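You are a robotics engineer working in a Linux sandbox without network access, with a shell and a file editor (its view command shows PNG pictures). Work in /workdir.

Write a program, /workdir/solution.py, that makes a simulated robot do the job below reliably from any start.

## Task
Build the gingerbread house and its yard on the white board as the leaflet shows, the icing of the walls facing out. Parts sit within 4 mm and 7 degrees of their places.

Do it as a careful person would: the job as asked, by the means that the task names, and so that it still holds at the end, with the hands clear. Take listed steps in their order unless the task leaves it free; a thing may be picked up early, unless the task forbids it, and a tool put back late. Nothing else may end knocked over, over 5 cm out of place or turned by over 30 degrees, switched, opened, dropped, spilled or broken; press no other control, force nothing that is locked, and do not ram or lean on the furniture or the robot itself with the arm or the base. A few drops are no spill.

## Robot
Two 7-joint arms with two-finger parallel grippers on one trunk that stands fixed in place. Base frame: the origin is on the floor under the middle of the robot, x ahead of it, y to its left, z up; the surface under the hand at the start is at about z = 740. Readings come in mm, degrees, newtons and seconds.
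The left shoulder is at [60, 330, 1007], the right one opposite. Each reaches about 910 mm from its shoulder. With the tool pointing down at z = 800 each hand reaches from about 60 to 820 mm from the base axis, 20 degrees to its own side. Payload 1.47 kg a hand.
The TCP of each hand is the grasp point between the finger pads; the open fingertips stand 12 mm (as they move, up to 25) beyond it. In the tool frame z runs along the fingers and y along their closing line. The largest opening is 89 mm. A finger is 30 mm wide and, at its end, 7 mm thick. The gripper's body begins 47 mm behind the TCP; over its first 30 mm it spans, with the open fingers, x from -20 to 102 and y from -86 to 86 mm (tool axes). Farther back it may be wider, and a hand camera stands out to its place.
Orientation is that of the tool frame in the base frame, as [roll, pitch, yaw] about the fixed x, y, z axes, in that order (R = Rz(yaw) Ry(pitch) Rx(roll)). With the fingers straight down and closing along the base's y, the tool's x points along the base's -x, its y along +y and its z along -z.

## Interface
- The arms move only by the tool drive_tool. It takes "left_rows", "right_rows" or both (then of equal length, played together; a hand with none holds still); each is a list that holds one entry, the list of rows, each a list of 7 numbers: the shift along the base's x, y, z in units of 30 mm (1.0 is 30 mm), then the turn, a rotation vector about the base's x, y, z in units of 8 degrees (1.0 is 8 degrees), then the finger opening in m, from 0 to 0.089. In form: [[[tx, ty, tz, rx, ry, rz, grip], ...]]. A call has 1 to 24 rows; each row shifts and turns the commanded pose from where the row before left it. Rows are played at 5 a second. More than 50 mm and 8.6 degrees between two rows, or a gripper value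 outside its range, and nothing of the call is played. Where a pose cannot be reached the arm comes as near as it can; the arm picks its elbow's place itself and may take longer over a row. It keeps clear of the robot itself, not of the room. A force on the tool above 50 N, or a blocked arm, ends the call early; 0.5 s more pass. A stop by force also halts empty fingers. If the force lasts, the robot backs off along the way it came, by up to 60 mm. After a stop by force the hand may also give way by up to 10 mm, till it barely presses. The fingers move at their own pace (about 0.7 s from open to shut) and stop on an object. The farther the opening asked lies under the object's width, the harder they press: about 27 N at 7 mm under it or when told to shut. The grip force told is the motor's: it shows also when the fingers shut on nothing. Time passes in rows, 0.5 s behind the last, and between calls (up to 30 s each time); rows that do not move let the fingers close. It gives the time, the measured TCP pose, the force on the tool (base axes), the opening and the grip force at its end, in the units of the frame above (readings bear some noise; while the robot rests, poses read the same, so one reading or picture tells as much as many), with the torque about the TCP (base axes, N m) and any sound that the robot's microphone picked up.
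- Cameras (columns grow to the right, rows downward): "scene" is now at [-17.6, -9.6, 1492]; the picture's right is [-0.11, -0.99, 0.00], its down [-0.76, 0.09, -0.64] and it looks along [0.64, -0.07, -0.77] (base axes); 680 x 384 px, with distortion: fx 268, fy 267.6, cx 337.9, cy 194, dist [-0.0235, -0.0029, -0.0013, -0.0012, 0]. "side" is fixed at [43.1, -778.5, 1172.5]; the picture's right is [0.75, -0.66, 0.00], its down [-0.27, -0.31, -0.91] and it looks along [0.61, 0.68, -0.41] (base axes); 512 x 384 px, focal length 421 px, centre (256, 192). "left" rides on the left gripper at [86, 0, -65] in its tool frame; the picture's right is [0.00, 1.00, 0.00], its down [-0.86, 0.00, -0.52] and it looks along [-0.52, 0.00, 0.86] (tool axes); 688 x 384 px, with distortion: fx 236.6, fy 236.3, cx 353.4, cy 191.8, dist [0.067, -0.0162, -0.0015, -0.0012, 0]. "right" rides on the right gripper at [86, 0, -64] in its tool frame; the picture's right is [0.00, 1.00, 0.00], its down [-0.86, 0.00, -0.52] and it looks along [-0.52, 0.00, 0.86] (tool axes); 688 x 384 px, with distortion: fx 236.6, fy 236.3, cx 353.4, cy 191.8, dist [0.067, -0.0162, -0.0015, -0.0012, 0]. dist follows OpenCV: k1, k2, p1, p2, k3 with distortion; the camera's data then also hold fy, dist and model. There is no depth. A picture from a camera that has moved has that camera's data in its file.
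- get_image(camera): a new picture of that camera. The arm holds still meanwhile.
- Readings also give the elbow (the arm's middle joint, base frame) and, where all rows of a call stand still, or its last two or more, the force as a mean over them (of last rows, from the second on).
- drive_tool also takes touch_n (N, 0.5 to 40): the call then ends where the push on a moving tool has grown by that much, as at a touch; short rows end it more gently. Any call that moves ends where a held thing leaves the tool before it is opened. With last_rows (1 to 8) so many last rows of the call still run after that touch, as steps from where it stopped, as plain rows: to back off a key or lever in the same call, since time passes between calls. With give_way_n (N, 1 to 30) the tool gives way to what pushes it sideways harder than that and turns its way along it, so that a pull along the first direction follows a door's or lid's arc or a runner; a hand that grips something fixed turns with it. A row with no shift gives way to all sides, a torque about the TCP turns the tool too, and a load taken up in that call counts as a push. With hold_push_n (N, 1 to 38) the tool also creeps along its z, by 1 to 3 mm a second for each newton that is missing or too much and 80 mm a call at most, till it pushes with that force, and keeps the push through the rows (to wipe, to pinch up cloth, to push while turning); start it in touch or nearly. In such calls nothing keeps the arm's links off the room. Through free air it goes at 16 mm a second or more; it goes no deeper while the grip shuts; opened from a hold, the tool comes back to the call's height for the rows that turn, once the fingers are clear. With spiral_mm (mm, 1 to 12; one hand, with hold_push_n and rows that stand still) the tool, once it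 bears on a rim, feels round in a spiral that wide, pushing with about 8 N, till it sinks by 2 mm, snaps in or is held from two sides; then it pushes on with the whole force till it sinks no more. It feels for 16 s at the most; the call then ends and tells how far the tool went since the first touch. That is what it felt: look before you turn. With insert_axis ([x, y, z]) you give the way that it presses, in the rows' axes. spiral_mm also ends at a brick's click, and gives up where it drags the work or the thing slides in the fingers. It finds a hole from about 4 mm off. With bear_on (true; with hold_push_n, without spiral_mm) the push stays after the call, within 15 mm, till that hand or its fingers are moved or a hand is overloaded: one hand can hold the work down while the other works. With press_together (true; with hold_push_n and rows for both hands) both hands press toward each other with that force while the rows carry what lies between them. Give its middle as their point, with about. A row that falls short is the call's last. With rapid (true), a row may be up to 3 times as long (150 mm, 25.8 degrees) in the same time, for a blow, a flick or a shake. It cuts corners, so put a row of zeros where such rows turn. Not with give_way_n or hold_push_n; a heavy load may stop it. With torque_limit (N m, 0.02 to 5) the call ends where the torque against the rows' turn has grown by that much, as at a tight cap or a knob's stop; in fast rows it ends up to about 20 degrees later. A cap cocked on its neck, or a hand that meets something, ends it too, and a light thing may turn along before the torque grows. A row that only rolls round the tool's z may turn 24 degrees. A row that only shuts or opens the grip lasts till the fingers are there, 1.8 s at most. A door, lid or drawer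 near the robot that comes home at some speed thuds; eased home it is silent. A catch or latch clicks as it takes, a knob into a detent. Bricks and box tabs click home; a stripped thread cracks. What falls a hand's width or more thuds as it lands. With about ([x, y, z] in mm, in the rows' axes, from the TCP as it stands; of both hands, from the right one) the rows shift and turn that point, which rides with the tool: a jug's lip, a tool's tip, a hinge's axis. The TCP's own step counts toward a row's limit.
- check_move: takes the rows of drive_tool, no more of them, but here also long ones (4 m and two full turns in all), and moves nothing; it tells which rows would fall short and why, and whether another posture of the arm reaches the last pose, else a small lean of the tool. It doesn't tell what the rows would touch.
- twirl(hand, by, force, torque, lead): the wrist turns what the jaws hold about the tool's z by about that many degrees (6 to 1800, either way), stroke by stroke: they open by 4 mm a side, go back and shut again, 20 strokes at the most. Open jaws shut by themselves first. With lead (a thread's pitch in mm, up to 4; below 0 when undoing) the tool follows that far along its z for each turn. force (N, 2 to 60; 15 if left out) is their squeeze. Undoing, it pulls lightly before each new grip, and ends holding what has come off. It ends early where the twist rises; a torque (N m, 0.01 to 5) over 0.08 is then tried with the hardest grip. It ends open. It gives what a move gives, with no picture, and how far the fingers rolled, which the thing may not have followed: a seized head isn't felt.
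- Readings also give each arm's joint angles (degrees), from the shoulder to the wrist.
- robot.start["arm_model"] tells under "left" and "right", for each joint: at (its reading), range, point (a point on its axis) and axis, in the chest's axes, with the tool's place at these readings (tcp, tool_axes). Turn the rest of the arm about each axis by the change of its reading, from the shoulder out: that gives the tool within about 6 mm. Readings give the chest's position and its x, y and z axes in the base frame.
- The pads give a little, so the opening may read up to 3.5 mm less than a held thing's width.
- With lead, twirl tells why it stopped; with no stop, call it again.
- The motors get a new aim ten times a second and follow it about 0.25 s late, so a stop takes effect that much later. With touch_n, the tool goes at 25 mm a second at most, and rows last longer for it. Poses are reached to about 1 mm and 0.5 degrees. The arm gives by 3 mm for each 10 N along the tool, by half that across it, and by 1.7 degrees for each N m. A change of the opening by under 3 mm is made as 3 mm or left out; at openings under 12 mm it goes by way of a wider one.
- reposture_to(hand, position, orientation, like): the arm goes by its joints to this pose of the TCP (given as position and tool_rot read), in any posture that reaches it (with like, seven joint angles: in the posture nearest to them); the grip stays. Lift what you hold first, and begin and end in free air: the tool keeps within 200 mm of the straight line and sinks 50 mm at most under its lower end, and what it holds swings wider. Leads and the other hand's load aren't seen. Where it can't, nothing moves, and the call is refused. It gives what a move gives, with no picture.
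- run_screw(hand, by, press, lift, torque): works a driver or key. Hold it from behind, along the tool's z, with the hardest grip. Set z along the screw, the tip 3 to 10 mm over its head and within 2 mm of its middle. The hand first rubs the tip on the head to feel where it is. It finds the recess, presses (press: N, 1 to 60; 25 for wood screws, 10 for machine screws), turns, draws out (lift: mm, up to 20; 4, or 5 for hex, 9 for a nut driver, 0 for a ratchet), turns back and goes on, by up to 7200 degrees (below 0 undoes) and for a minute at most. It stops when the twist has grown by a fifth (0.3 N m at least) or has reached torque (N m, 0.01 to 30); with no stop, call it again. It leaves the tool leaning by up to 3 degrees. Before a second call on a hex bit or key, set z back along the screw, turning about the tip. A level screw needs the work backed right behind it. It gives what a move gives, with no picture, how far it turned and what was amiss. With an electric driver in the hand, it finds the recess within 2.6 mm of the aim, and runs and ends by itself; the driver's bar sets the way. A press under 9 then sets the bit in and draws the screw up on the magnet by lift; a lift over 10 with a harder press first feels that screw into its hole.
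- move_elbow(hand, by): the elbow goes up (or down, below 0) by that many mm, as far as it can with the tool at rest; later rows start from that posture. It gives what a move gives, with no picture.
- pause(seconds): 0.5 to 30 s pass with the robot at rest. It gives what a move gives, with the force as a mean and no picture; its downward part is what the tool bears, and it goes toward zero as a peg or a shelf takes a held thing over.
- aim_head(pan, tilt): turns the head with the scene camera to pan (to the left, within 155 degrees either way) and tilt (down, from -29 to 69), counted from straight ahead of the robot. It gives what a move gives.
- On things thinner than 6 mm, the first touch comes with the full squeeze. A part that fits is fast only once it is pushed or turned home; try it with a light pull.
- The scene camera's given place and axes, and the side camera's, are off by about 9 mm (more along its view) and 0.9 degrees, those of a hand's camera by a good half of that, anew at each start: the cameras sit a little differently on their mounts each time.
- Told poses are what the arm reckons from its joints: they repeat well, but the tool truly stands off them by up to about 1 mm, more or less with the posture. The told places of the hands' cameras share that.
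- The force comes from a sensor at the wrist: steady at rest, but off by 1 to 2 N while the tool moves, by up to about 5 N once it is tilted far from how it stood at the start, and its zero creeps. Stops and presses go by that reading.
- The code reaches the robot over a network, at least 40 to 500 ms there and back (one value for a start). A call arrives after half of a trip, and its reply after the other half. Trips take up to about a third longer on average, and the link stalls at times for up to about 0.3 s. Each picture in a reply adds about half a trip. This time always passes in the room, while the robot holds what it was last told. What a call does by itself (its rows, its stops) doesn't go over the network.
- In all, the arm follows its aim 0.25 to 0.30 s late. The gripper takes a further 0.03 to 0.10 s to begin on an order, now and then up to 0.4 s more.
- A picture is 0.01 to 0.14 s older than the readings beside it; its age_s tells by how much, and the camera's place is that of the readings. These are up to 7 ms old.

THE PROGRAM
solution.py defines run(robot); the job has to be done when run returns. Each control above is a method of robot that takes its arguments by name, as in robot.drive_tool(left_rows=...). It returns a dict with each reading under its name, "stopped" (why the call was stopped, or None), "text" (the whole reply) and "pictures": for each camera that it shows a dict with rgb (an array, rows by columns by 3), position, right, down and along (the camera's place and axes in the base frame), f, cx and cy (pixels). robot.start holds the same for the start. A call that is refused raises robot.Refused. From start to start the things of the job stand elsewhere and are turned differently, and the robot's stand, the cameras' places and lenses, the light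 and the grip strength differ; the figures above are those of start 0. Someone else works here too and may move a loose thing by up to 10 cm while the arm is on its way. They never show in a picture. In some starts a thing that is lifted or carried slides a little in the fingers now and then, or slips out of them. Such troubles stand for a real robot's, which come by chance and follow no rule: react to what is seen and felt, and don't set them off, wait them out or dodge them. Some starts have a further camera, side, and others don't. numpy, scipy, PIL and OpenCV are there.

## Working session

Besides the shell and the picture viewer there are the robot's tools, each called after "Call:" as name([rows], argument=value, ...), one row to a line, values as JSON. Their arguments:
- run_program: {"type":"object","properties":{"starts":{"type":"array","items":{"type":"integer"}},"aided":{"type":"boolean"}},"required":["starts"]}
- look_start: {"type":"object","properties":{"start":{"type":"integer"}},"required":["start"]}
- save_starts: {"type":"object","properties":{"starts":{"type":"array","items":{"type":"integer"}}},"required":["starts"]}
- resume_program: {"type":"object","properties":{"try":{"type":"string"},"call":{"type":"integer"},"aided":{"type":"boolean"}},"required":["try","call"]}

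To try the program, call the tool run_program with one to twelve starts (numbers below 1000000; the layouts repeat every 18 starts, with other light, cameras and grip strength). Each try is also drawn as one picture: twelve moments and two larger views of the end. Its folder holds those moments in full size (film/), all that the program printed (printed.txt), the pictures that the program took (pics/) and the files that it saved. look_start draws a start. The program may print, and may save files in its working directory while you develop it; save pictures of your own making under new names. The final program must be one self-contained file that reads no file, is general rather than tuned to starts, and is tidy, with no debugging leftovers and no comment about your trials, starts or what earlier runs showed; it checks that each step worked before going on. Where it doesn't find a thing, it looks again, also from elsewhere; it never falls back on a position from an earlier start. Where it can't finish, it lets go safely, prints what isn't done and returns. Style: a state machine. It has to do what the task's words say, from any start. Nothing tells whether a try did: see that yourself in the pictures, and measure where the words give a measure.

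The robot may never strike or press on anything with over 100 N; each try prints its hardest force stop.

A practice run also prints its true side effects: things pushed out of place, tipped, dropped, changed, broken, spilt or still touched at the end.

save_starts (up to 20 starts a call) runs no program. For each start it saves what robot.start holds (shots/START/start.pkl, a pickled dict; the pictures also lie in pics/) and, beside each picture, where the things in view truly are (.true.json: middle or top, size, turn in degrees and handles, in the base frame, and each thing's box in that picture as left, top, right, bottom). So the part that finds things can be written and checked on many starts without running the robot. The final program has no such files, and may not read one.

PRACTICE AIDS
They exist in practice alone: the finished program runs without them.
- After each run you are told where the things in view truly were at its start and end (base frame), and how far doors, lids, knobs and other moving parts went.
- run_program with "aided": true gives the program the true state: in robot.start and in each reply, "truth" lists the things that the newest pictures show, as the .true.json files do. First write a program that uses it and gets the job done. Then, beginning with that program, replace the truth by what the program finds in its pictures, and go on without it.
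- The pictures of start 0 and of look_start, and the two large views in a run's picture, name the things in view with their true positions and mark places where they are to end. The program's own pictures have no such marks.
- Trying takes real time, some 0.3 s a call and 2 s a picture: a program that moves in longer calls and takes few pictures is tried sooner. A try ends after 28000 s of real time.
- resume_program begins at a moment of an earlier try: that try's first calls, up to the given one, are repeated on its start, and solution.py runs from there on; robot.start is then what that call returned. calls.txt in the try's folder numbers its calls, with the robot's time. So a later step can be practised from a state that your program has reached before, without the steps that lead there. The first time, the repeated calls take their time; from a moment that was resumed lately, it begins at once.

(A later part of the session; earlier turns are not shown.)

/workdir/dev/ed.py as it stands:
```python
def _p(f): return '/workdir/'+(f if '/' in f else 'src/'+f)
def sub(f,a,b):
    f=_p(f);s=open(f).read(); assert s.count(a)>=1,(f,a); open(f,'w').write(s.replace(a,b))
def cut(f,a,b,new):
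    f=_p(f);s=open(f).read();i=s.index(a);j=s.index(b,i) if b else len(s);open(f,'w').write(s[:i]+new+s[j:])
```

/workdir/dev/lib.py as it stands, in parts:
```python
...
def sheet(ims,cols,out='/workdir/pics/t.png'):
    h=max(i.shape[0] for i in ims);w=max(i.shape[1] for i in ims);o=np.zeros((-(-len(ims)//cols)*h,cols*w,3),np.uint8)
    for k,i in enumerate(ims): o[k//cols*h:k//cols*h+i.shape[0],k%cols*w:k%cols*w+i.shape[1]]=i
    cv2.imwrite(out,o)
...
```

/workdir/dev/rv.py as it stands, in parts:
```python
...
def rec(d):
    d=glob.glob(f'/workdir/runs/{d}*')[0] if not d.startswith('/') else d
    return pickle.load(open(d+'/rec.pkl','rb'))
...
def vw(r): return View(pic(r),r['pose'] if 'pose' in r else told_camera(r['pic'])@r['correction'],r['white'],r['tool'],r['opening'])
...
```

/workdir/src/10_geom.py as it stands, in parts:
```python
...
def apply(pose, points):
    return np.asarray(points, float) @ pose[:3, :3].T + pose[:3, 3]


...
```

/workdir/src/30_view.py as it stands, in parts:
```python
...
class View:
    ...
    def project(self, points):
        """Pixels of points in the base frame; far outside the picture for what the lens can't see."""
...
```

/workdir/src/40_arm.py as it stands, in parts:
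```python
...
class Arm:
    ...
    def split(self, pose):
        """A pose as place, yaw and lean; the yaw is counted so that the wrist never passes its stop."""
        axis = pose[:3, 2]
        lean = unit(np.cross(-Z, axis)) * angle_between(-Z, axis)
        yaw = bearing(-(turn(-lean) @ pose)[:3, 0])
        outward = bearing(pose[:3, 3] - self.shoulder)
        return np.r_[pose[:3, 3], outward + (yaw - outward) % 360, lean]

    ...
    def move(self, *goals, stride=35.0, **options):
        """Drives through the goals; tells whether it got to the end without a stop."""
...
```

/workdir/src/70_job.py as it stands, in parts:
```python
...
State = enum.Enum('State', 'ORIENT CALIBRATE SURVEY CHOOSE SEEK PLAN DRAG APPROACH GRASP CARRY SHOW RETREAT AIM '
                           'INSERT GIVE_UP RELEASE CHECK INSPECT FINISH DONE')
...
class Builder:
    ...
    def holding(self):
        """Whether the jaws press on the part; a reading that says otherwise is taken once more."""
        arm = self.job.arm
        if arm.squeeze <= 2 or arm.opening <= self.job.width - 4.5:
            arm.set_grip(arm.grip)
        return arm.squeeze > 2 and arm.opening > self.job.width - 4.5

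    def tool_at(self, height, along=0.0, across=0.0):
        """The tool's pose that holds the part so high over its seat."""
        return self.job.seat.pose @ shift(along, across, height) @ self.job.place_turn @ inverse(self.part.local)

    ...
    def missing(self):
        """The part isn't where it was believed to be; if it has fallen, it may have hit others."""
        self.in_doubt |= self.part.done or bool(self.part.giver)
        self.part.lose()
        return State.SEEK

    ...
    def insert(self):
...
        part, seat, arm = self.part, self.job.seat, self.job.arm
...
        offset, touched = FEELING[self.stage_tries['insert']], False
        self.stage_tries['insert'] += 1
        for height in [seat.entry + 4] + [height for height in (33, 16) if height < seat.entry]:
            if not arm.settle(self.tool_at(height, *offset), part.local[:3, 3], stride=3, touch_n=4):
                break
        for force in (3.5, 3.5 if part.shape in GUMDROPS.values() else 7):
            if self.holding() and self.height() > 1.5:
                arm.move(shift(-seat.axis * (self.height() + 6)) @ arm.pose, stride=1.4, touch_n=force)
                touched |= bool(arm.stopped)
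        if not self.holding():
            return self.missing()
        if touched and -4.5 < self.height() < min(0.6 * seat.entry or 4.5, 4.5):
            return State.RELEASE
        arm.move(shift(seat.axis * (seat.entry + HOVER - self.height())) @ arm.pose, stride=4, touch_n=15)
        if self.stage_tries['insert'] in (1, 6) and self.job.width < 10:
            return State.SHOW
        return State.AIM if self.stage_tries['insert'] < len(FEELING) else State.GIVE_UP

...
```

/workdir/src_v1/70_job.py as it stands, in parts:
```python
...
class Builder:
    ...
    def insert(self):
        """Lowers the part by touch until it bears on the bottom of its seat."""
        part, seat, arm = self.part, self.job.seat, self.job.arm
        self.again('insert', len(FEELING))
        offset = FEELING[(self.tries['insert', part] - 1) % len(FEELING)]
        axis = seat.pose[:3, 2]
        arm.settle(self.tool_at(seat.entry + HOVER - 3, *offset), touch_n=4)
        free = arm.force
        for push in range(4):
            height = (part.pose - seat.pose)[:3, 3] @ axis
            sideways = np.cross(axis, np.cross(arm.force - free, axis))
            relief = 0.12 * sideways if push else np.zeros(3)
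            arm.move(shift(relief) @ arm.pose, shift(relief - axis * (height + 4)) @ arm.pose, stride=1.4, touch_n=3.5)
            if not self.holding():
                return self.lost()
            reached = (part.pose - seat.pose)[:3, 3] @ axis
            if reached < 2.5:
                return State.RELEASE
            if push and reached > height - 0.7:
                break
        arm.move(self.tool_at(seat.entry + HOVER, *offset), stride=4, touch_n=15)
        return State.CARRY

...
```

```bash
cd /workdir; ./sm 025_
```

```text
== 025_start100

#608 red gumdrop: R5.7>a free spot c a i(-0)
#631 red gumdrop: L7.6>a free spot c SLIP mf SEEK INSPECT
#669 red gumdrop: L7.4>a free spot c a i(-4) Tch
#692 red gumdrop: R7.7 SEEK
#713 red gumdrop: L7.1 c a i(-1)
#732 yellow gumdrop: R7.7>a free spot c a i(-5) a i(-4) a i(-4) a i(-4) a i(-3) a i(-6) a i(-5) a i(-5) a i(-4) a i(-6) a i(-6) a Tai i(-3) GIVE_UP c a i(0) INSPECT
#830 yellow gumdrop: R8.3>a free spot c a Tai a Tai i(-6!) a i(-5!) a i(-6!) a i(-5!) a i(-4!) a i(-7!) a Tai i(-5!) a i(-5!) a i(-4!) a Tai i(-7!) a i(-6!) a i(-4!) GIVE_UP c SLIP mf SEEK INSPECT
#945 yellow gumdrop: R6.5>a free spot c a i(3) Tch
#968 yellow gumdrop: R6.7>a free spot Tap SEEK
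#985 yellow gumdrop: R8.0>a free spot c a i(-5) a Tai i(-4) a Tai a i(-5!) a i(-5!) a i(-4!) a i(-7!) a i(-5!) a i(-5!) a i(-4!) a Tai a i(-6!) a i(-6!) a i(-4!) GIVE_UP c a Tai i(0!) a i(0!) a Tai i(-1!) a i(1!) a i(0!) a i(-0!) a i(-3!) a Tai i(3!) a Tai i(-2!) a Tai i(1!) a Tai i(-2!) a i(2!) GIVE_UP stop mf SEEK INSPECT
#1167 yellow gumdrop: R8.6>a free spot c a i(-2) Tch
#1190 yellow gumdrop: R8.1 Tap SEEK
#1207 yellow gumdrop: R7.1 c a Tai a i(1)
#1227 purple gumdrop: R7.3 c Tca a i(0) INSPECT FINISH END 2621s calls 1259 pics 176 cpu 340 mem 400
```

```bash
cd /workdir/dev && python - <<'E'
from ed import *
sub('70_job.py','''        """Lowers the part by touch until it bears on the bottom of its seat."""
        part, seat, arm = self.part, self.job.seat, self.job.arm
''','''        """Lowers the part by touch until it bears on the bottom of its seat; one that isn't upright is just laid down."""
        part, seat, arm = self.part, self.job.seat, self.job.arm
        if seat.rest[2, 2] < 1:
            arm.move(self.tool_at(-1), stride=2, touch_n=3)
            return State.RELEASE if self.holding() else self.missing()
''')
E
cat > fin.py <<'E'
"fin.py RUNPREFIX...: sheet of the last close views of the finished work"
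from rv import *
ims=[]
for d in sorted(sum((glob.glob(f'/workdir/runs/{a}*') for a in sys.argv[1:]),[])):
    R=rec(d);ids=[i for i,r in enumerate(R) if r['state']=='inspect'][-3:]
    for i in ids[:2]:
        v=vw(R[i]);b=[p for n,p in R[i]['bodies'] if n=='board'][0];u=v.project(apply(b,[(0,-20,30)]))[0]
        im=cv2.resize(np.clip(v.rgb[:,:,::-1],0,255).astype(np.uint8),None,fx=1.3,fy=1.3,interpolation=cv2.INTER_CUBIC)
        im=cv2.getRectSubPix(im,(400,340),(float(u[0]*1.3),float(u[1]*1.3)))[::-1,::-1].copy();cv2.putText(im,d.split('/')[-1],(3,14),0,.5,(255,0,0),1);ims.append(im)
sheet(ims,4)
E
python fin.py 025_ 024_start105 024_start99 022_start95; grep "grip 1[0-9]" ../runs/025_start100/log.txt | head -20 | cut -c1-60 | tr '\n' ';'; sed -n '/#692 PLAN/,/#713 PLAN/p;/#968 PLAN/,/#985 PLAN/p;/#1167 PLAN/,/#1207 PLAN/p' ../runs/025_start100/log.txt | cut -c1-150 | grep -v "search\|sight\|fit "
```

```text
      grip 15.0 -> 17.1 5.1 N F [-0.1 -0.3  1. ];      grip 15.0 -> 16.8 4.7 N F [ 0.2  1.3 -0.5];      grip 15.0 -> 14.7 0.2 N F [ 0.1  1.9 -1.7];      grip 15.0 -> 17.1 4.9 N F [-0.3  1.3 -0.2];      grip 15.0 -> 16.8 4.3 N F [-0.1  1.3 -0.3];      grip 15.0 -> 17.7 5.7 N F [ 0.6 -0.5  1.2];      grip 15.0 -> 16.8 5.0 N F [ 1.4 -0.7  1.7];      grip 15.0 -> 16.8 5.1 N F [ 1.5 -0.9  1.4];      grip 15.0 -> 14.7 0.2 N F [ 2.3 -1.   2.1];      grip 15.0 -> 17.7 6.5 N F [ 0.6 -0.4  1.5];      grip 15.0 -> 17.1 4.1 N F [-0.3 -0.5  1.2];      grip 15.0 -> 17.1 5.5 N F [-1.4  0.2  0.9];      grip 15.0 -> 16.8 4.9 N F [ 0.3 -0.4  1.4];      grip 15.0 -> 16.8 4.1 N F [ 0.5 -0.6  1.6];1555s #692 PLAN red gumdrop
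    right cost 7.7 w17.6 to red gumdrop grasp [ 0.   0.  30.5] [ 0.  0. -1.] cam [-1.  0.  0.] cpu 1.7
1555s #692 APPROACH 
    meas red v[25] s0.40 c0.44 n71  | +0.06 [  0.   -0.6  -0.  -10.2  -0.  -17.7] 
1570s #697 SEEK red gumdrop
      reg red gumdrop None [492.6 205.6 754. ] [0.0, -0.0, 1.0]
1615s #713 PLAN red gumdrop
2066s #968 PLAN yellow gumdrop
    right cost 6.7 w17.6 to a free spot grasp [-22.3   0.    8.7] [ 1.   0.  -0.2] cam [-0.2  0.  -1. ] cpu 7.1
2066s #968 APPROACH 
    meas yellow v[96] s0.31 c0.50 n68  | +0.24 [-4.3 -0.4  7.4 -0.1 -0.  -0.1] TAKEN 
2077s #970 SEEK yellow gumdrop
      reg yellow gumdrop None [ 448.1 -325.5  753.8] [-1.0, 0.0, 0.0]
2118s #985 PLAN yellow gumdrop
2425s #1167 PLAN yellow gumdrop
    right cost 8.6 w17.6 to a free spot grasp [21.9  0.  13.7] [-0.8  0.  -0.6] cam [ 0.6  0.  -0.8] cpu 7.3
2425s #1167 APPROACH 
    meas yellow v[146] s0.90 c1.00 n50  | -0.00 [ 0.  -0.3 -0.5 -0.  -0.   0. ] 
      reg yellow gumdrop None [ 450.4 -346.1  753.8] [-1.0, 0.0, -0.0]
2444s #1169 GRASP 
      grip 15.0 -> 17.1 5.5 N F [-1.4  0.2  0.9]
    learn yellow v[147] s0.66 c0.99 n39 [ 0.7  0.1 -0.  -0.  -0.1 -0. ] 
2455s #1177 CARRY 
    meas yellow v[148] s0.71 c0.97 n46  | -0.14 [-5.5 -0.   0.  -0.   5.1  0. ] 
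2458s #1180 AIM 
    meas yellow v[150] s0.77 c0.06 n46  | +0.06 [-2.4 -0.  -0.  -0.   1.1  0. ] 
2461s #1182 INSERT 
      push 3.5 [-0.9 -0.3 -2.2 -0.   0.1 -0. ] op 16.8 touch
2468s #1187 RELEASE 
      reg yellow gumdrop None [ 441.9 -331.4  761.1] [0.5, 0.0, 0.87]
      grip 29.6 -> 29.7 0.0 N F [ 1.1 -0.6  1.8]
2471s #1189 CHECK 
      reg yellow gumdrop None [ 441.9 -331.4  761.1] [0.5, 0.0, 0.87]
    meas yellow v[151] s0.30 c0.45 n50  | +0.35 [ 14.2  -0.9  -8.2  -7.4  -0.  -12.8] TAKEN 
      reg yellow gumdrop None [ 442.9 -314.9  761.1] [0.5, 0.0, 0.87]
2471s #1190 PLAN yellow gumdrop
    right cost 8.1 w17.6 to yellow gumdrop grasp [ 0.   0.  30.5] [ 0.  0. -1.] cam [-1.  0.  0.] cpu 1.3
2471s #1190 APPROACH 
    meas yellow v[152] s0.30 c0.23 n71  | +0.28 [-5.9 -1.4  3.4 16.   0.  27.8] TAKEN 
2476s #1192 SEEK yellow gumdrop
      reg yellow gumdrop None [ 442.6 -325.   754. ] [-0.0, 0.0, 1.0]
2518s #1207 PLAN yellow gumdrop
```

View /workdir/pics/t.png

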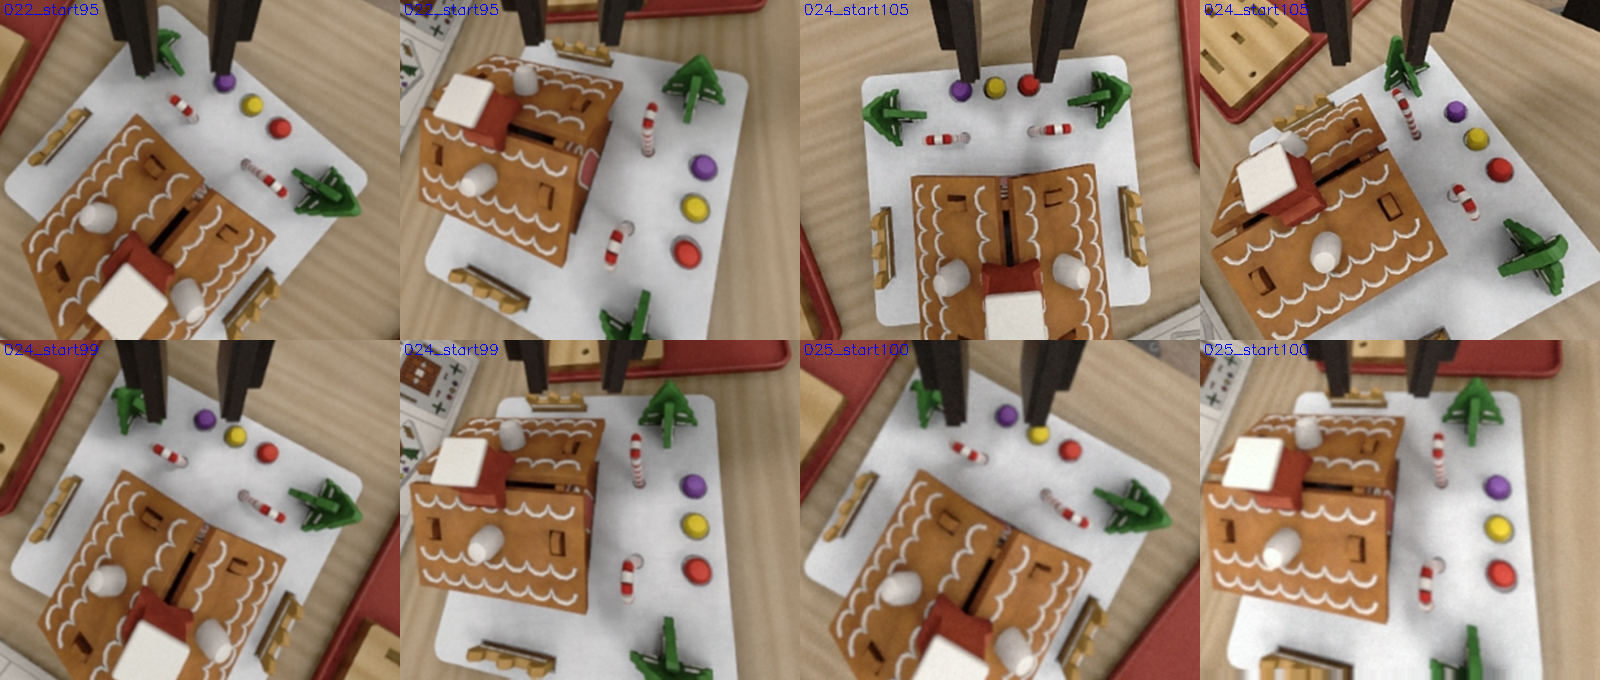

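```bash
cd /workdir && wc -l src/* && cat src/70_job.py
```

```text
    99 src/10_geom.py
   147 src/20_shapes.py
   129 src/25_kit.py
    73 src/27_hand.py
   151 src/30_view.py
    77 src/33_fit.py
   115 src/35_search.py
   155 src/40_arm.py
   230 src/45_table.py
    80 src/50_grasps.py
   262 src/55_plan.py
   189 src/60_eyes.py
   518 src/70_job.py
  2225 total
# ------------------------------------------------------------------ the job

State = enum.Enum('State', 'ORIENT CALIBRATE SURVEY CHOOSE SEEK PLAN DRAG APPROACH GRASP CARRY SHOW RETREAT AIM '
                           'INSERT GIVE_UP RELEASE CHECK INSPECT FINISH DONE')
# Pan and tilt of the head for another look.
GLANCES = [(0, 50), (28, 48), (-28, 48), (0, 38), (0, 62)]
# Places to look at for a part that isn't found.
SWEEP = [np.array([x, y, TABLE]) for y in (130, -130, 400, -400) for x in (480, 720)]
# Offsets along and across a part to try when it lands on the rim of its seat.
FEELING = [(0, 0), (0, 0), (0, 1.5), (0, -1.5), (2.5, 0), (-2.5, 0), (0, 3), (0, -3),
           (2.5, 1.5), (-2.5, -1.5), (-2.5, 1.5), (2.5, -1.5)]
LOOKOUT = 45.0
AWKWARD = 12.0
# The merits of a close sighting that end a search at once, and that will do when it has found nothing better.
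CERTAIN, LIKELY = 0.85, 0.72


class Builder:
    """The state machine. Each state is a method of the same name that returns the next state."""

    def __init__(self, robot):
        self.robot, self.table = robot, Table()
        self.arms = [Arm(robot, side) for side in ('left', 'right')]
        self.eyes = Eyes(self.table)
        self.scene_correction, self.scene_white = np.eye(4), (1, 1, 1)
        self.part = self.job = self.way_back = None
        self.in_doubt = False
        self.early, self.shunned = [], collections.defaultdict(list)
        self.tries, self.stage_tries = collections.Counter(), collections.Counter()

    # ---- helpers

    def again(self, what, most):
        """Counts a try at something with the present part; tells whether it is still allowed."""
        self.tries[what, self.part] += 1
        return self.tries[what, self.part] <= most

    def other(self, arm):
        return self.arms[arm is self.arms[0]]

    def load_of(self, arm):
        return next((part for part in self.table.parts if part.carrier is arm), None)

    def travel(self, arm, goal):
        """Takes a hand and its load through free air to a goal; the other hand makes way, unless it holds something."""
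        other, load = self.other(arm), self.load_of(arm)
        if goal is not arm.home and not self.load_of(other):
            self.park(other)
        obstacles = Obstacles(self.table.bodies(load)).with_hand(other.pose, other.opening)
        for margin, care in ((18, {}), (6, {'stride': 20}), (1.5, {'stride': 5, 'touch_n': 6})):
            route = plan_route(arm, goal, obstacles, load, margin)
            if route:
                return arm.move(*route, **care)
        return False

    def park(self, arm):
        if max(apart(arm.pose, arm.home)) > 15:
            if self.table.board.pose is not None and not self.travel(arm, arm.home):
                arm.move(arm.within_reach(shift(0, 0, max(0, 960 - arm.pose[2, 3])) @ arm.pose, 20), touch_n=10)
            arm.reposture(arm.home)

    def overview(self):
        for arm in self.arms[::-1]:
            self.park(arm)
        picture = self.robot.get_image(camera='scene')['pictures']['scene']
        return View(picture, told_camera(picture) @ self.scene_correction, self.scene_white)

    def look_at(self, spot, distance, count, arm=None, slant=0):
        """Pictures of a spot from several sides."""
        arm, views = arm or min(self.arms, key=lambda arm: length(spot - arm.shoulder)), []
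        arm.grip = 20.0
        for pose in viewpoints(arm, spot, distance, slant, Obstacles(self.table.bodies())):
            if len(views) < count and self.travel(arm, pose):
                views.append(arm.look())
        return views

    def review(self):
        """Looks from the head whether the board or a rack has been moved; returns the picture."""
        scene = self.overview()
        for carrier in (self.table.board, *self.table.racks):
            before = carrier.pose
            if self.eyes.follow(carrier, [scene], 50) and within(carrier.shape, before, carrier.pose, 14, 4):
                carrier.put(before)
        return scene

    def find(self, part, views, near=None):
        """Finds a part in the pictures or else in new ones from elsewhere, and makes sure of it from close by.

        near is where it may have fallen; without it, the part is taken to stand upright.
        """
        fallen, best, shown = near is not None, UNSEEN, []
        places = [near] + sorted(SWEEP, key=lambda place: length(place - near)) if fallen else SWEEP
        for place in places + [None]:
            guess = self.eyes.spot(part, views, near, 130, fallen).pose
            if guess is not None:
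                part.put(guess)
                middle, close = part.middle, self.look_at(part.middle, 120, 3, slant=15)
                found = self.eyes.spot(part, close, middle, 25, fallen) if close else UNSEEN
                part.lose()
                views = views + close
                if merit(found) > merit(best):
                    best, shown = found, views
            if merit(best) > CERTAIN or place is None:
                break
            views, near = self.look_at(place, 150, 8) if place is near else views[-4:] + self.look_at(place, 220, 2), place
        if merit(best) > LIKELY:
            self.table.register(part, best.pose)
            self.make_out_icing(part, shown)
        return part.pose is not None

    def make_out_icing(self, part, views):
        """Tells the sides of a gable or a wall apart, with more pictures if these show neither of them well."""
        if part.shape in (GABLE, WALL) and not self.eyes.read_icing(part, views):
            self.eyes.read_icing(part, self.look_at(part.middle, 180, 8))

    def picks(self, part, obstacles):
        return {arm: pick_end(arm, part, obstacles, self.shunned[part]) for arm in self.arms if arm is not part.giver}

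    def holding(self):
        """Whether the jaws press on the part; a reading that says otherwise is taken once more."""
        arm = self.job.arm
        if arm.squeeze <= 2 or arm.opening <= self.job.width - 4.5:
            arm.set_grip(arm.grip)
        return arm.squeeze > 2 and arm.opening > self.job.width - 4.5

    def tool_at(self, height, along=0.0, across=0.0):
        """The tool's pose that holds the part so high over its seat."""
        return self.job.seat.pose @ shift(along, across, height) @ self.job.place_turn @ inverse(self.part.local)

    def height(self):
        """How high the part is over its seat."""
        return (self.job.arm.pose - self.tool_at(0))[:3, 3] @ self.job.seat.axis

    @staticmethod
    def withdraw(arm):
        """Opens the jaws and backs off from what they held."""
        arm.set_grip(open_for(arm.job.width))
        arm.move(arm.pose @ shift(0, 0, -arm.job.back), stride=5, touch_n=6)

    def missing(self):
        """The part isn't where it was believed to be; if it has fallen, it may have hit others."""
        self.in_doubt |= self.part.done or bool(self.part.giver)
        self.part.lose()
        return State.SEEK

    def needs_showing(self, view):
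        """Follows the part in the fingers. A thin one is seen edge-on there, which can't tell how it has slid."""
        pose = self.eyes.slid_pose(self.part, [view])
        if pose is not None and self.job.width > 10 and pose[2, 3] < self.part.pose[2, 3] + 0.7:
            self.part.put(pose, self.job.arm)
        return pose is not None and self.job.width < 10 and self.stage_tries['show'] < 2

    def follow_seat(self, view, astray=0.0):
        """Measures what the part goes onto; tells whether that was found."""
        carrier = self.job.seat.carrier
        carrier = carrier and (carrier.carrier or carrier)
        return not carrier or self.eyes.follow(carrier, [view]) or bool(astray) and self.eyes.follow(carrier, [view], astray)

    # ---- getting to know the table

    def orient(self):
        """Finds the board, the racks and the leaflet roughly, from the head."""
        table = self.table
        for thing in (table.board, table.leaflet, *table.racks):
            thing.put(None)
        for glance in [None] + GLANCES:
            if glance:
                self.robot.aim_head(pan=glance[0], tilt=glance[1])
            view = self.overview()
            if table.board.pose is None:
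                self.eyes.discover(table.board, view)
            if table.board.pose is not None:
                if self.scene_white == (1, 1, 1):
                    self.scene_white = tuple(white_of(view, table.board.pose))
                    view = self.overview()
                for rack in table.racks:
                    if rack.pose is None:
                        self.eyes.discover(rack, view)
                if table.leaflet.pose is None:
                    self.eyes.discover_leaflet(view)
            if all(thing.pose is not None for thing in (table.leaflet, *table.racks)):
                break
        if any(rack.pose is None for rack in table.racks):
            return State.FINISH
        self.robot.aim_head(pan=bearing(table.board.middle), tilt=50)
        return State.CALIBRATE

    def calibrate(self):
        """Learns from the board how the cameras really sit."""
        board = self.table.board
        for arm in self.arms:
            arm.forget_calibration()
            views, fits = [], []
            for view in self.look_at(board.pose[:3, 3], 140, 6, arm):
                poses = board.pose @ scatter((14, 14, 10, 0, 0, 2.5), 2500)
                pose = search(BOARD, poses, [view], (9, 9, 9, 0.5, 0.5, 2), tries=3).pose
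                found = fit(BOARD, pose, [view], (5, 5, 5, 2, 2, 2), pivot=pose)
                if found.support > 0.8:
                    views.append(view)
                    fits.append(found)
            correction, pose, misfits = calibrate(views, fits) if len(views) > 3 else (None, None, [np.inf])
            if max(misfits) > 7:
                self.park(arm)
                return State.ORIENT if self.again('calibrate', 4) else State.FINISH
            arm.mount = inverse(pads_offset(views, correction, arm.opening)) @ arm.mount @ correction
            arm.white = np.mean([white_of(view, found.pose) for view, found in zip(views, fits)], 0)
            board.put(pose)
        return State.SURVEY

    def survey(self):
        """Measures the racks, tells the gables and their sides apart, and finds the loose parts."""
        table, scene = self.table, self.overview()
        seen = search(BOARD, table.board.pose @ scatter((14, 14, 5, 0, 0, 1), 2000), [scene], (8, 8, 4, 0.4, 0.4, 1))
        if seen.support > 0.7 and within(BOARD, seen.pose, table.board.pose, 35, 3):
            correction = inverse(scene.pose) @ table.board.pose @ inverse(seen.pose) @ scene.pose
            scene.pose, self.scene_correction = scene.pose @ correction, self.scene_correction @ correction
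            self.eyes.discover_leaflet(scene)
        views = []
        for rack in table.racks:
            close = self.look_at(apply(rack.pose, (0, -70, 0)), 210, 3)
            if not close or not self.eyes.follow(rack, close, 14):
                self.overview()
                return State.ORIENT if self.again('survey', 2) else State.FINISH
            views += close
        self.sort_gables(views)
        loose = [part for part in table.parts if part.seat is None]
        if not all(self.find(part, [scene] + views) or self.find(part, [scene], table.board.middle) for part in loose):
            return State.FINISH
        left, right = [part for part in loose if part.shape is ROOF]
        if left.pose[1, 3] < right.pose[1, 3]:
            left.local, right.local = right.local, left.local
        for part in loose:
            later = Obstacles(table.bodies_at_turn(part))
            if part.shape is not ROOF and not plan_transfer(self.picks(part, later), part.goal, later, AWKWARD):
                self.early.append(part)
        return State.CHOOSE

    def sort_gables(self, views):
        for part in self.table.parts:
            self.make_out_icing(part, views)
        door, window = [part for part in self.table.parts if part.shape is GABLE]
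        if not self.eyes.door_on(door, views) and not self.eyes.door_on(window, views):
            views = self.look_at(door.carrier.middle, 180, 8)
        if self.eyes.door_on(door, views) < self.eyes.door_on(window, views):
            door.local, door.seat, window.local, window.seat = window.local, window.seat, door.local, door.seat

    # ---- one part after the other

    def choose(self):
        """Takes the leaflet's next step, once nothing is lost or in doubt and no later part is in the way."""
        lost = [part for part in self.table.parts if part.pose is None]
        waiting = [part for part in self.table.parts if not part.done]
        if lost:
            self.part = lost[0]
            return State.SEEK
        if self.in_doubt and self.again('inspect', 4):
            return State.INSPECT
        for self.part in waiting[1:]:
            if self.table.floor(self.part.middle) == BOARD_TOP and not self.part.at_goal and self.again('clear', 1):
                self.early.append(self.part)
        self.part = next(iter(self.early + waiting), None)
        return State.PLAN if self.part else State.FINISH

    def seek(self):
        """Looks for a lost part, first where it was last seen."""
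        part, near = self.part, self.part.last_seen
        if not self.again('seek', 8):
            return State.FINISH
        scene, views = self.review(), self.look_at(near, 190, 3)
        for carrier in (self.table.board, *self.table.racks):
            if views and length(carrier.middle - near) < 250:
                self.eyes.follow(carrier, views, 8)
        part.just_found = self.find(part, [scene] + views, near)
        return State.CHOOSE if part.just_found else State.FINISH

    def plan(self):
        """Chooses the arm and the grasp: straight to the goal if that goes well, else with a change of grip between."""
        part, obstacles = self.part, Obstacles(self.table.bodies(self.part))
        if not self.again('plan', 20):
            return State.FINISH
        picks = self.picks(part, obstacles)
        job = part not in self.early and plan_transfer(picks, part.goal, obstacles)
        awkward = job and job.cost > AWKWARD and not part.giver and self.again('relay', 4)
        if awkward or not job and any(pick.choices(1) for pick in picks.values()):
            fallen = part.pose[2, 2] < 0.7
            for planner in (plan_handover, plan_relay) if fallen or part not in self.early else [plan_relay]:
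                job = planner(picks, self.arms, part, self.table, job.cost if job else 2 * HOPELESS) or job
        if job:
            self.job = job
            return State.APPROACH
        if part.giver:
            self.job = part.giver.job
            return State.GIVE_UP
        if part in self.early:
            self.early.remove(part)
            return State.CHOOSE
        return State.DRAG if part.seat is None and self.again('drag', 5) else State.FINISH

    def drag(self):
        """Slides a fallen part that the fingers can't get round into the open, under a fingertip."""
        arm, tool, way = plan_drag(self.arms, self.part, self.table) or (None,) * 3
        if arm:
            arm.grip = 0.0
            if self.travel(arm, shift(25 * Z) @ tool):
                if not arm.move(shift(-5 * Z) @ tool, stride=2, touch_n=2) and arm.stopped:
                    arm.move(shift(way) @ arm.pose, stride=4, hold_push_n=3, touch_n=9)
                arm.move(shift(30 * Z) @ arm.pose, stride=5)
        return self.missing()

    def approach(self):
        """Goes to just before the grasp and makes sure that the part is there."""
        part, job, arm = self.part, self.job, self.job.arm
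        arm.grip, planned, seat = open_for(job.width), part.pose, part.seat
        before = planned @ job.pick_turn @ job.grasp @ shift(0, 0, -job.back)
        if not self.travel(arm, before):
            self.shunned[part].append(before)
            self.park(arm)
            return State.PLAN
        view = arm.look()
        if part.giver:
            there = self.eyes.follow_offer(part, [part.giver.look(), view])
        else:
            steady = part.carrier is None or self.eyes.follow(part.carrier, [view])
            there = steady and convincing(self.eyes.recognise(part, [view], True)) or part.just_found
        if not there or part.seat is not seat:
            return self.set_down(part.giver) if part.giver else self.missing()
        if not within(part.shape, planned, part.pose, 5, 5):
            return State.PLAN
        part.just_found = False
        return State.GRASP

    def grasp(self):
        """Goes in by touch, shuts the jaws, and frees the part from where it stood or from the other hand."""
        part, job, arm, source, giver = self.part, self.job, self.job.arm, self.part.source(), self.part.giver
        tool = part.pose @ job.pick_turn @ job.grasp
        before = tool @ shift(0, 0, -job.back)
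        lying = part.shape in THIN and not giver and abs(part.pose[2, 1]) > 0.8
        if arm.settle(before) and (arm.settle(tool @ shift(0, 0, 1.2 * lying), stride=3, touch_n=4)
                                   or max(apart(arm.pose, tool)) < 2.5):
            miss = step_between(tool, arm.pose)
            arm.set_grip(shut_for(part.shape, job.width))
            if self.holding() and arm.opening < job.width + 2:
                self.way_back = job._replace(seat=source, place_turn=inverse(source.pose) @ part.pose @ job.pick_turn)
                arm.job, part.carrier, part.seat = job, arm, None
                part.local = inverse(job.grasp @ motion(miss * (1, 0, 1, 0, 1, 0)))
                self.stage_tries.clear()
                if giver:
                    self.way_back = job
                    self.withdraw(giver)
                self.eyes.note_grip(part, arm.look())
                arm.move(shift(source.way_out()) @ arm.pose, stride=5, touch_n=15)
                return State.CARRY
            arm.set_grip(open_for(job.width))
        self.shunned[part].append(tool)
        arm.move(before, stride=5, touch_n=8)
        return State.PLAN if giver else self.missing()

    def carry(self):
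        """Takes the part to a lookout over its seat and finds the seat from there."""
        arm = self.job.arm
        if self.holding():
            if self.needs_showing(arm.look()):
                return State.SHOW
            lookout = arm.within_reach(shift(Z * LOOKOUT) @ self.tool_at(self.job.seat.entry + HOVER), LEAST_SPARE + 4)
            if self.job.seat.entry < 0:
                if self.travel(arm, self.tool_at(0)) and self.holding():
                    self.eyes.follow_offer(self.part, [arm.look()])
                    return State.PLAN
            elif self.travel(arm, lookout) and self.holding() and self.follow_seat(arm.look(), 45):
                return State.AIM
        if not self.holding():
            return self.missing()
        self.stage_tries['carry'] += 1
        return State.RETREAT if self.stage_tries['carry'] < 4 else State.GIVE_UP

    def show(self):
        """Holds the part up to the other hand's camera, which sees from the side how it sits in the fingers."""
        part, arm = self.part, self.job.arm
        other = self.other(arm)
        self.stage_tries['show'] += 1
        lean = np.r_[arm.split(arm.pose)[4:] @ turn(Z * (arm.split(arm.pose)[3] - 180))[:3, :3]]
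        if self.travel(arm, tool_pose((*self.table.front + (0, 70 * arm.sign), 1000), 180, lean)) and self.holding():
            side_on = tool_pose((0, 0, 0), 90 * arm.sign, 55 * arm.sign * X)
            other.grip = 89.0
            if other.move(shift(part.middle - apply(side_on, (10, 0, 170))) @ side_on):
                views = [arm.look(), other.look()]
                pose = self.eyes.slid_pose(part, views)
                if pose is not None:
                    part.put(pose, arm)
                self.eyes.note_grip(part, views[0])
            other.move(other.home)
        return State.CARRY

    def retreat(self):
        """Takes the arm back with its load, for a fresh posture and a look from the head."""
        if self.travel(self.job.arm, self.job.arm.home):
            self.review()
        return State.CARRY

    def aim(self):
        """Holds the part just over its seat and measures both there."""
        arm, height = self.job.arm, self.job.seat.entry + HOVER
        self.stage_tries['aim'] += 1
        if self.stage_tries['aim'] > len(FEELING) + 8:
            return State.GIVE_UP
        hover = self.tool_at(height)
        route = plan_route(arm, hover, Obstacles(self.table.bodies(self.part)), self.part, 2) or [hover]
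        arrived = arm.move(*route, stride=5, touch_n=6)
        if not self.holding():
            return self.missing()
        if not arrived:
            arm.move(shift(Z * 20) @ arm.pose, stride=5, touch_n=15)
            return State.SHOW if self.stage_tries['show'] < 4 else State.CARRY
        view = arm.look()
        if self.needs_showing(view):
            return State.SHOW
        self.follow_seat(view)
        return State.INSERT if max(apart(hover, self.tool_at(height))) < 4 else State.AIM

    def insert(self):
        """Lowers the part by touch until it bears on the bottom of its seat; one that isn't upright is just laid down."""
        part, seat, arm = self.part, self.job.seat, self.job.arm
        if seat.rest[2, 2] < 1:
            arm.move(self.tool_at(-1), stride=2, touch_n=3)
            return State.RELEASE if self.holding() else self.missing()
        offset, touched = FEELING[self.stage_tries['insert']], False
        self.stage_tries['insert'] += 1
        for height in [seat.entry + 4] + [height for height in (33, 16) if height < seat.entry]:
            if not arm.settle(self.tool_at(height, *offset), part.local[:3, 3], stride=3, touch_n=4):
                break
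        for force in (3.5, 3.5 if part.shape in GUMDROPS.values() else 7):
            if self.holding() and self.height() > 1.5:
                arm.move(shift(-seat.axis * (self.height() + 6)) @ arm.pose, stride=1.4, touch_n=force)
                touched |= bool(arm.stopped)
        if not self.holding():
            return self.missing()
        if touched and -4.5 < self.height() < min(0.6 * seat.entry or 4.5, 4.5):
            return State.RELEASE
        arm.move(shift(seat.axis * (seat.entry + HOVER - self.height())) @ arm.pose, stride=4, touch_n=15)
        if self.stage_tries['insert'] in (1, 6) and self.job.width < 10:
            return State.SHOW
        return State.AIM if self.stage_tries['insert'] < len(FEELING) else State.GIVE_UP

    def give_up(self):
        """Takes the part back to where it came from, or else sets it down."""
        part, job, arm = self.part, self.job, self.job.arm
        if job is not self.way_back:
            self.shunned[part].append(self.way_back.seat.pose @ self.way_back.place_turn @ job.grasp)
            self.job, self.in_doubt = self.way_back, True
            self.stage_tries.clear()
            return State.CARRY
        return self.set_down(arm)

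    def set_down(self, arm):
        """Leaves the part on whatever is below, to start afresh with it."""
        self.park(self.other(arm))
        self.let_go(arm)
        self.in_doubt = True
        return self.missing()

    def let_go(self, arm):
        """Lowers the load until it bears on something, and opens the jaws there."""
        part = self.load_of(arm)
        drop = apply(part.pose, part.shape.edge)[:, 2].min() - TABLE
        arm.move(shift(-Z * (drop + 3)) @ arm.pose, stride=4, touch_n=3)
        part.put(part.pose)
        self.withdraw(arm)

    def release(self):
        part, job = self.part, self.job
        self.table.register(part, job.seat.pose @ job.place_turn)
        self.withdraw(job.arm)
        self.early = [other for other in self.early if other is not part]
        self.in_doubt |= all(other.done for other in self.table.parts)
        return State.CHECK

    def check(self):
        """Looks whether the part stayed where it was put; in doubt also from other sides."""
        part, arm, seat, pose = self.part, self.job.arm, self.part.seat, self.part.pose
        views = []
        for more in (lambda: [arm.look()], lambda: self.look_at(part.middle, 130, 2, arm)):
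            self.table.register(part, pose)
            views += more()
            if part.carrier:
                self.eyes.follow(part.carrier, views)
            if convincing(self.eyes.recognise(part, views)) and part.seat is seat:
                return State.CHOOSE
        return self.missing()

    def inspect(self):
        """Looks over the finished work from several sides; a part that isn't right in its place counts as lost."""
        table, self.in_doubt = self.table, False
        views = self.look_at(apply(table.board.pose, (0, 0, 40)), 170, 3)
        if views and self.eyes.follow(table.board, views, 10):
            for part in [part for part in table.parts if part.done and not table.bears(part)]:
                found = self.eyes.recognise(part, views)
                if not part.done or found.samples > 60 and found.support < 0.35:
                    part.lose()
        return State.CHOOSE

    def finish(self):
        for arm in self.arms:
            if self.load_of(arm):
                self.let_go(arm)
            self.park(arm)
        return State.DONE


def run(robot):
    builder, state = Builder(robot), State.ORIENT
    while state is not State.DONE:
        try:
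            state = getattr(builder, state.name.lower())()
        except robot.Refused as refusal:
            print(f'Refused while in {state.name}: {refusal}')
            state = State.DONE if state is State.FINISH else State.FINISH
    undone = [part.name for part in builder.table.parts if not part.done]
    print('Not in place: ' + ', '.join(undone) if undone else 'The house and its yard are built.')
```

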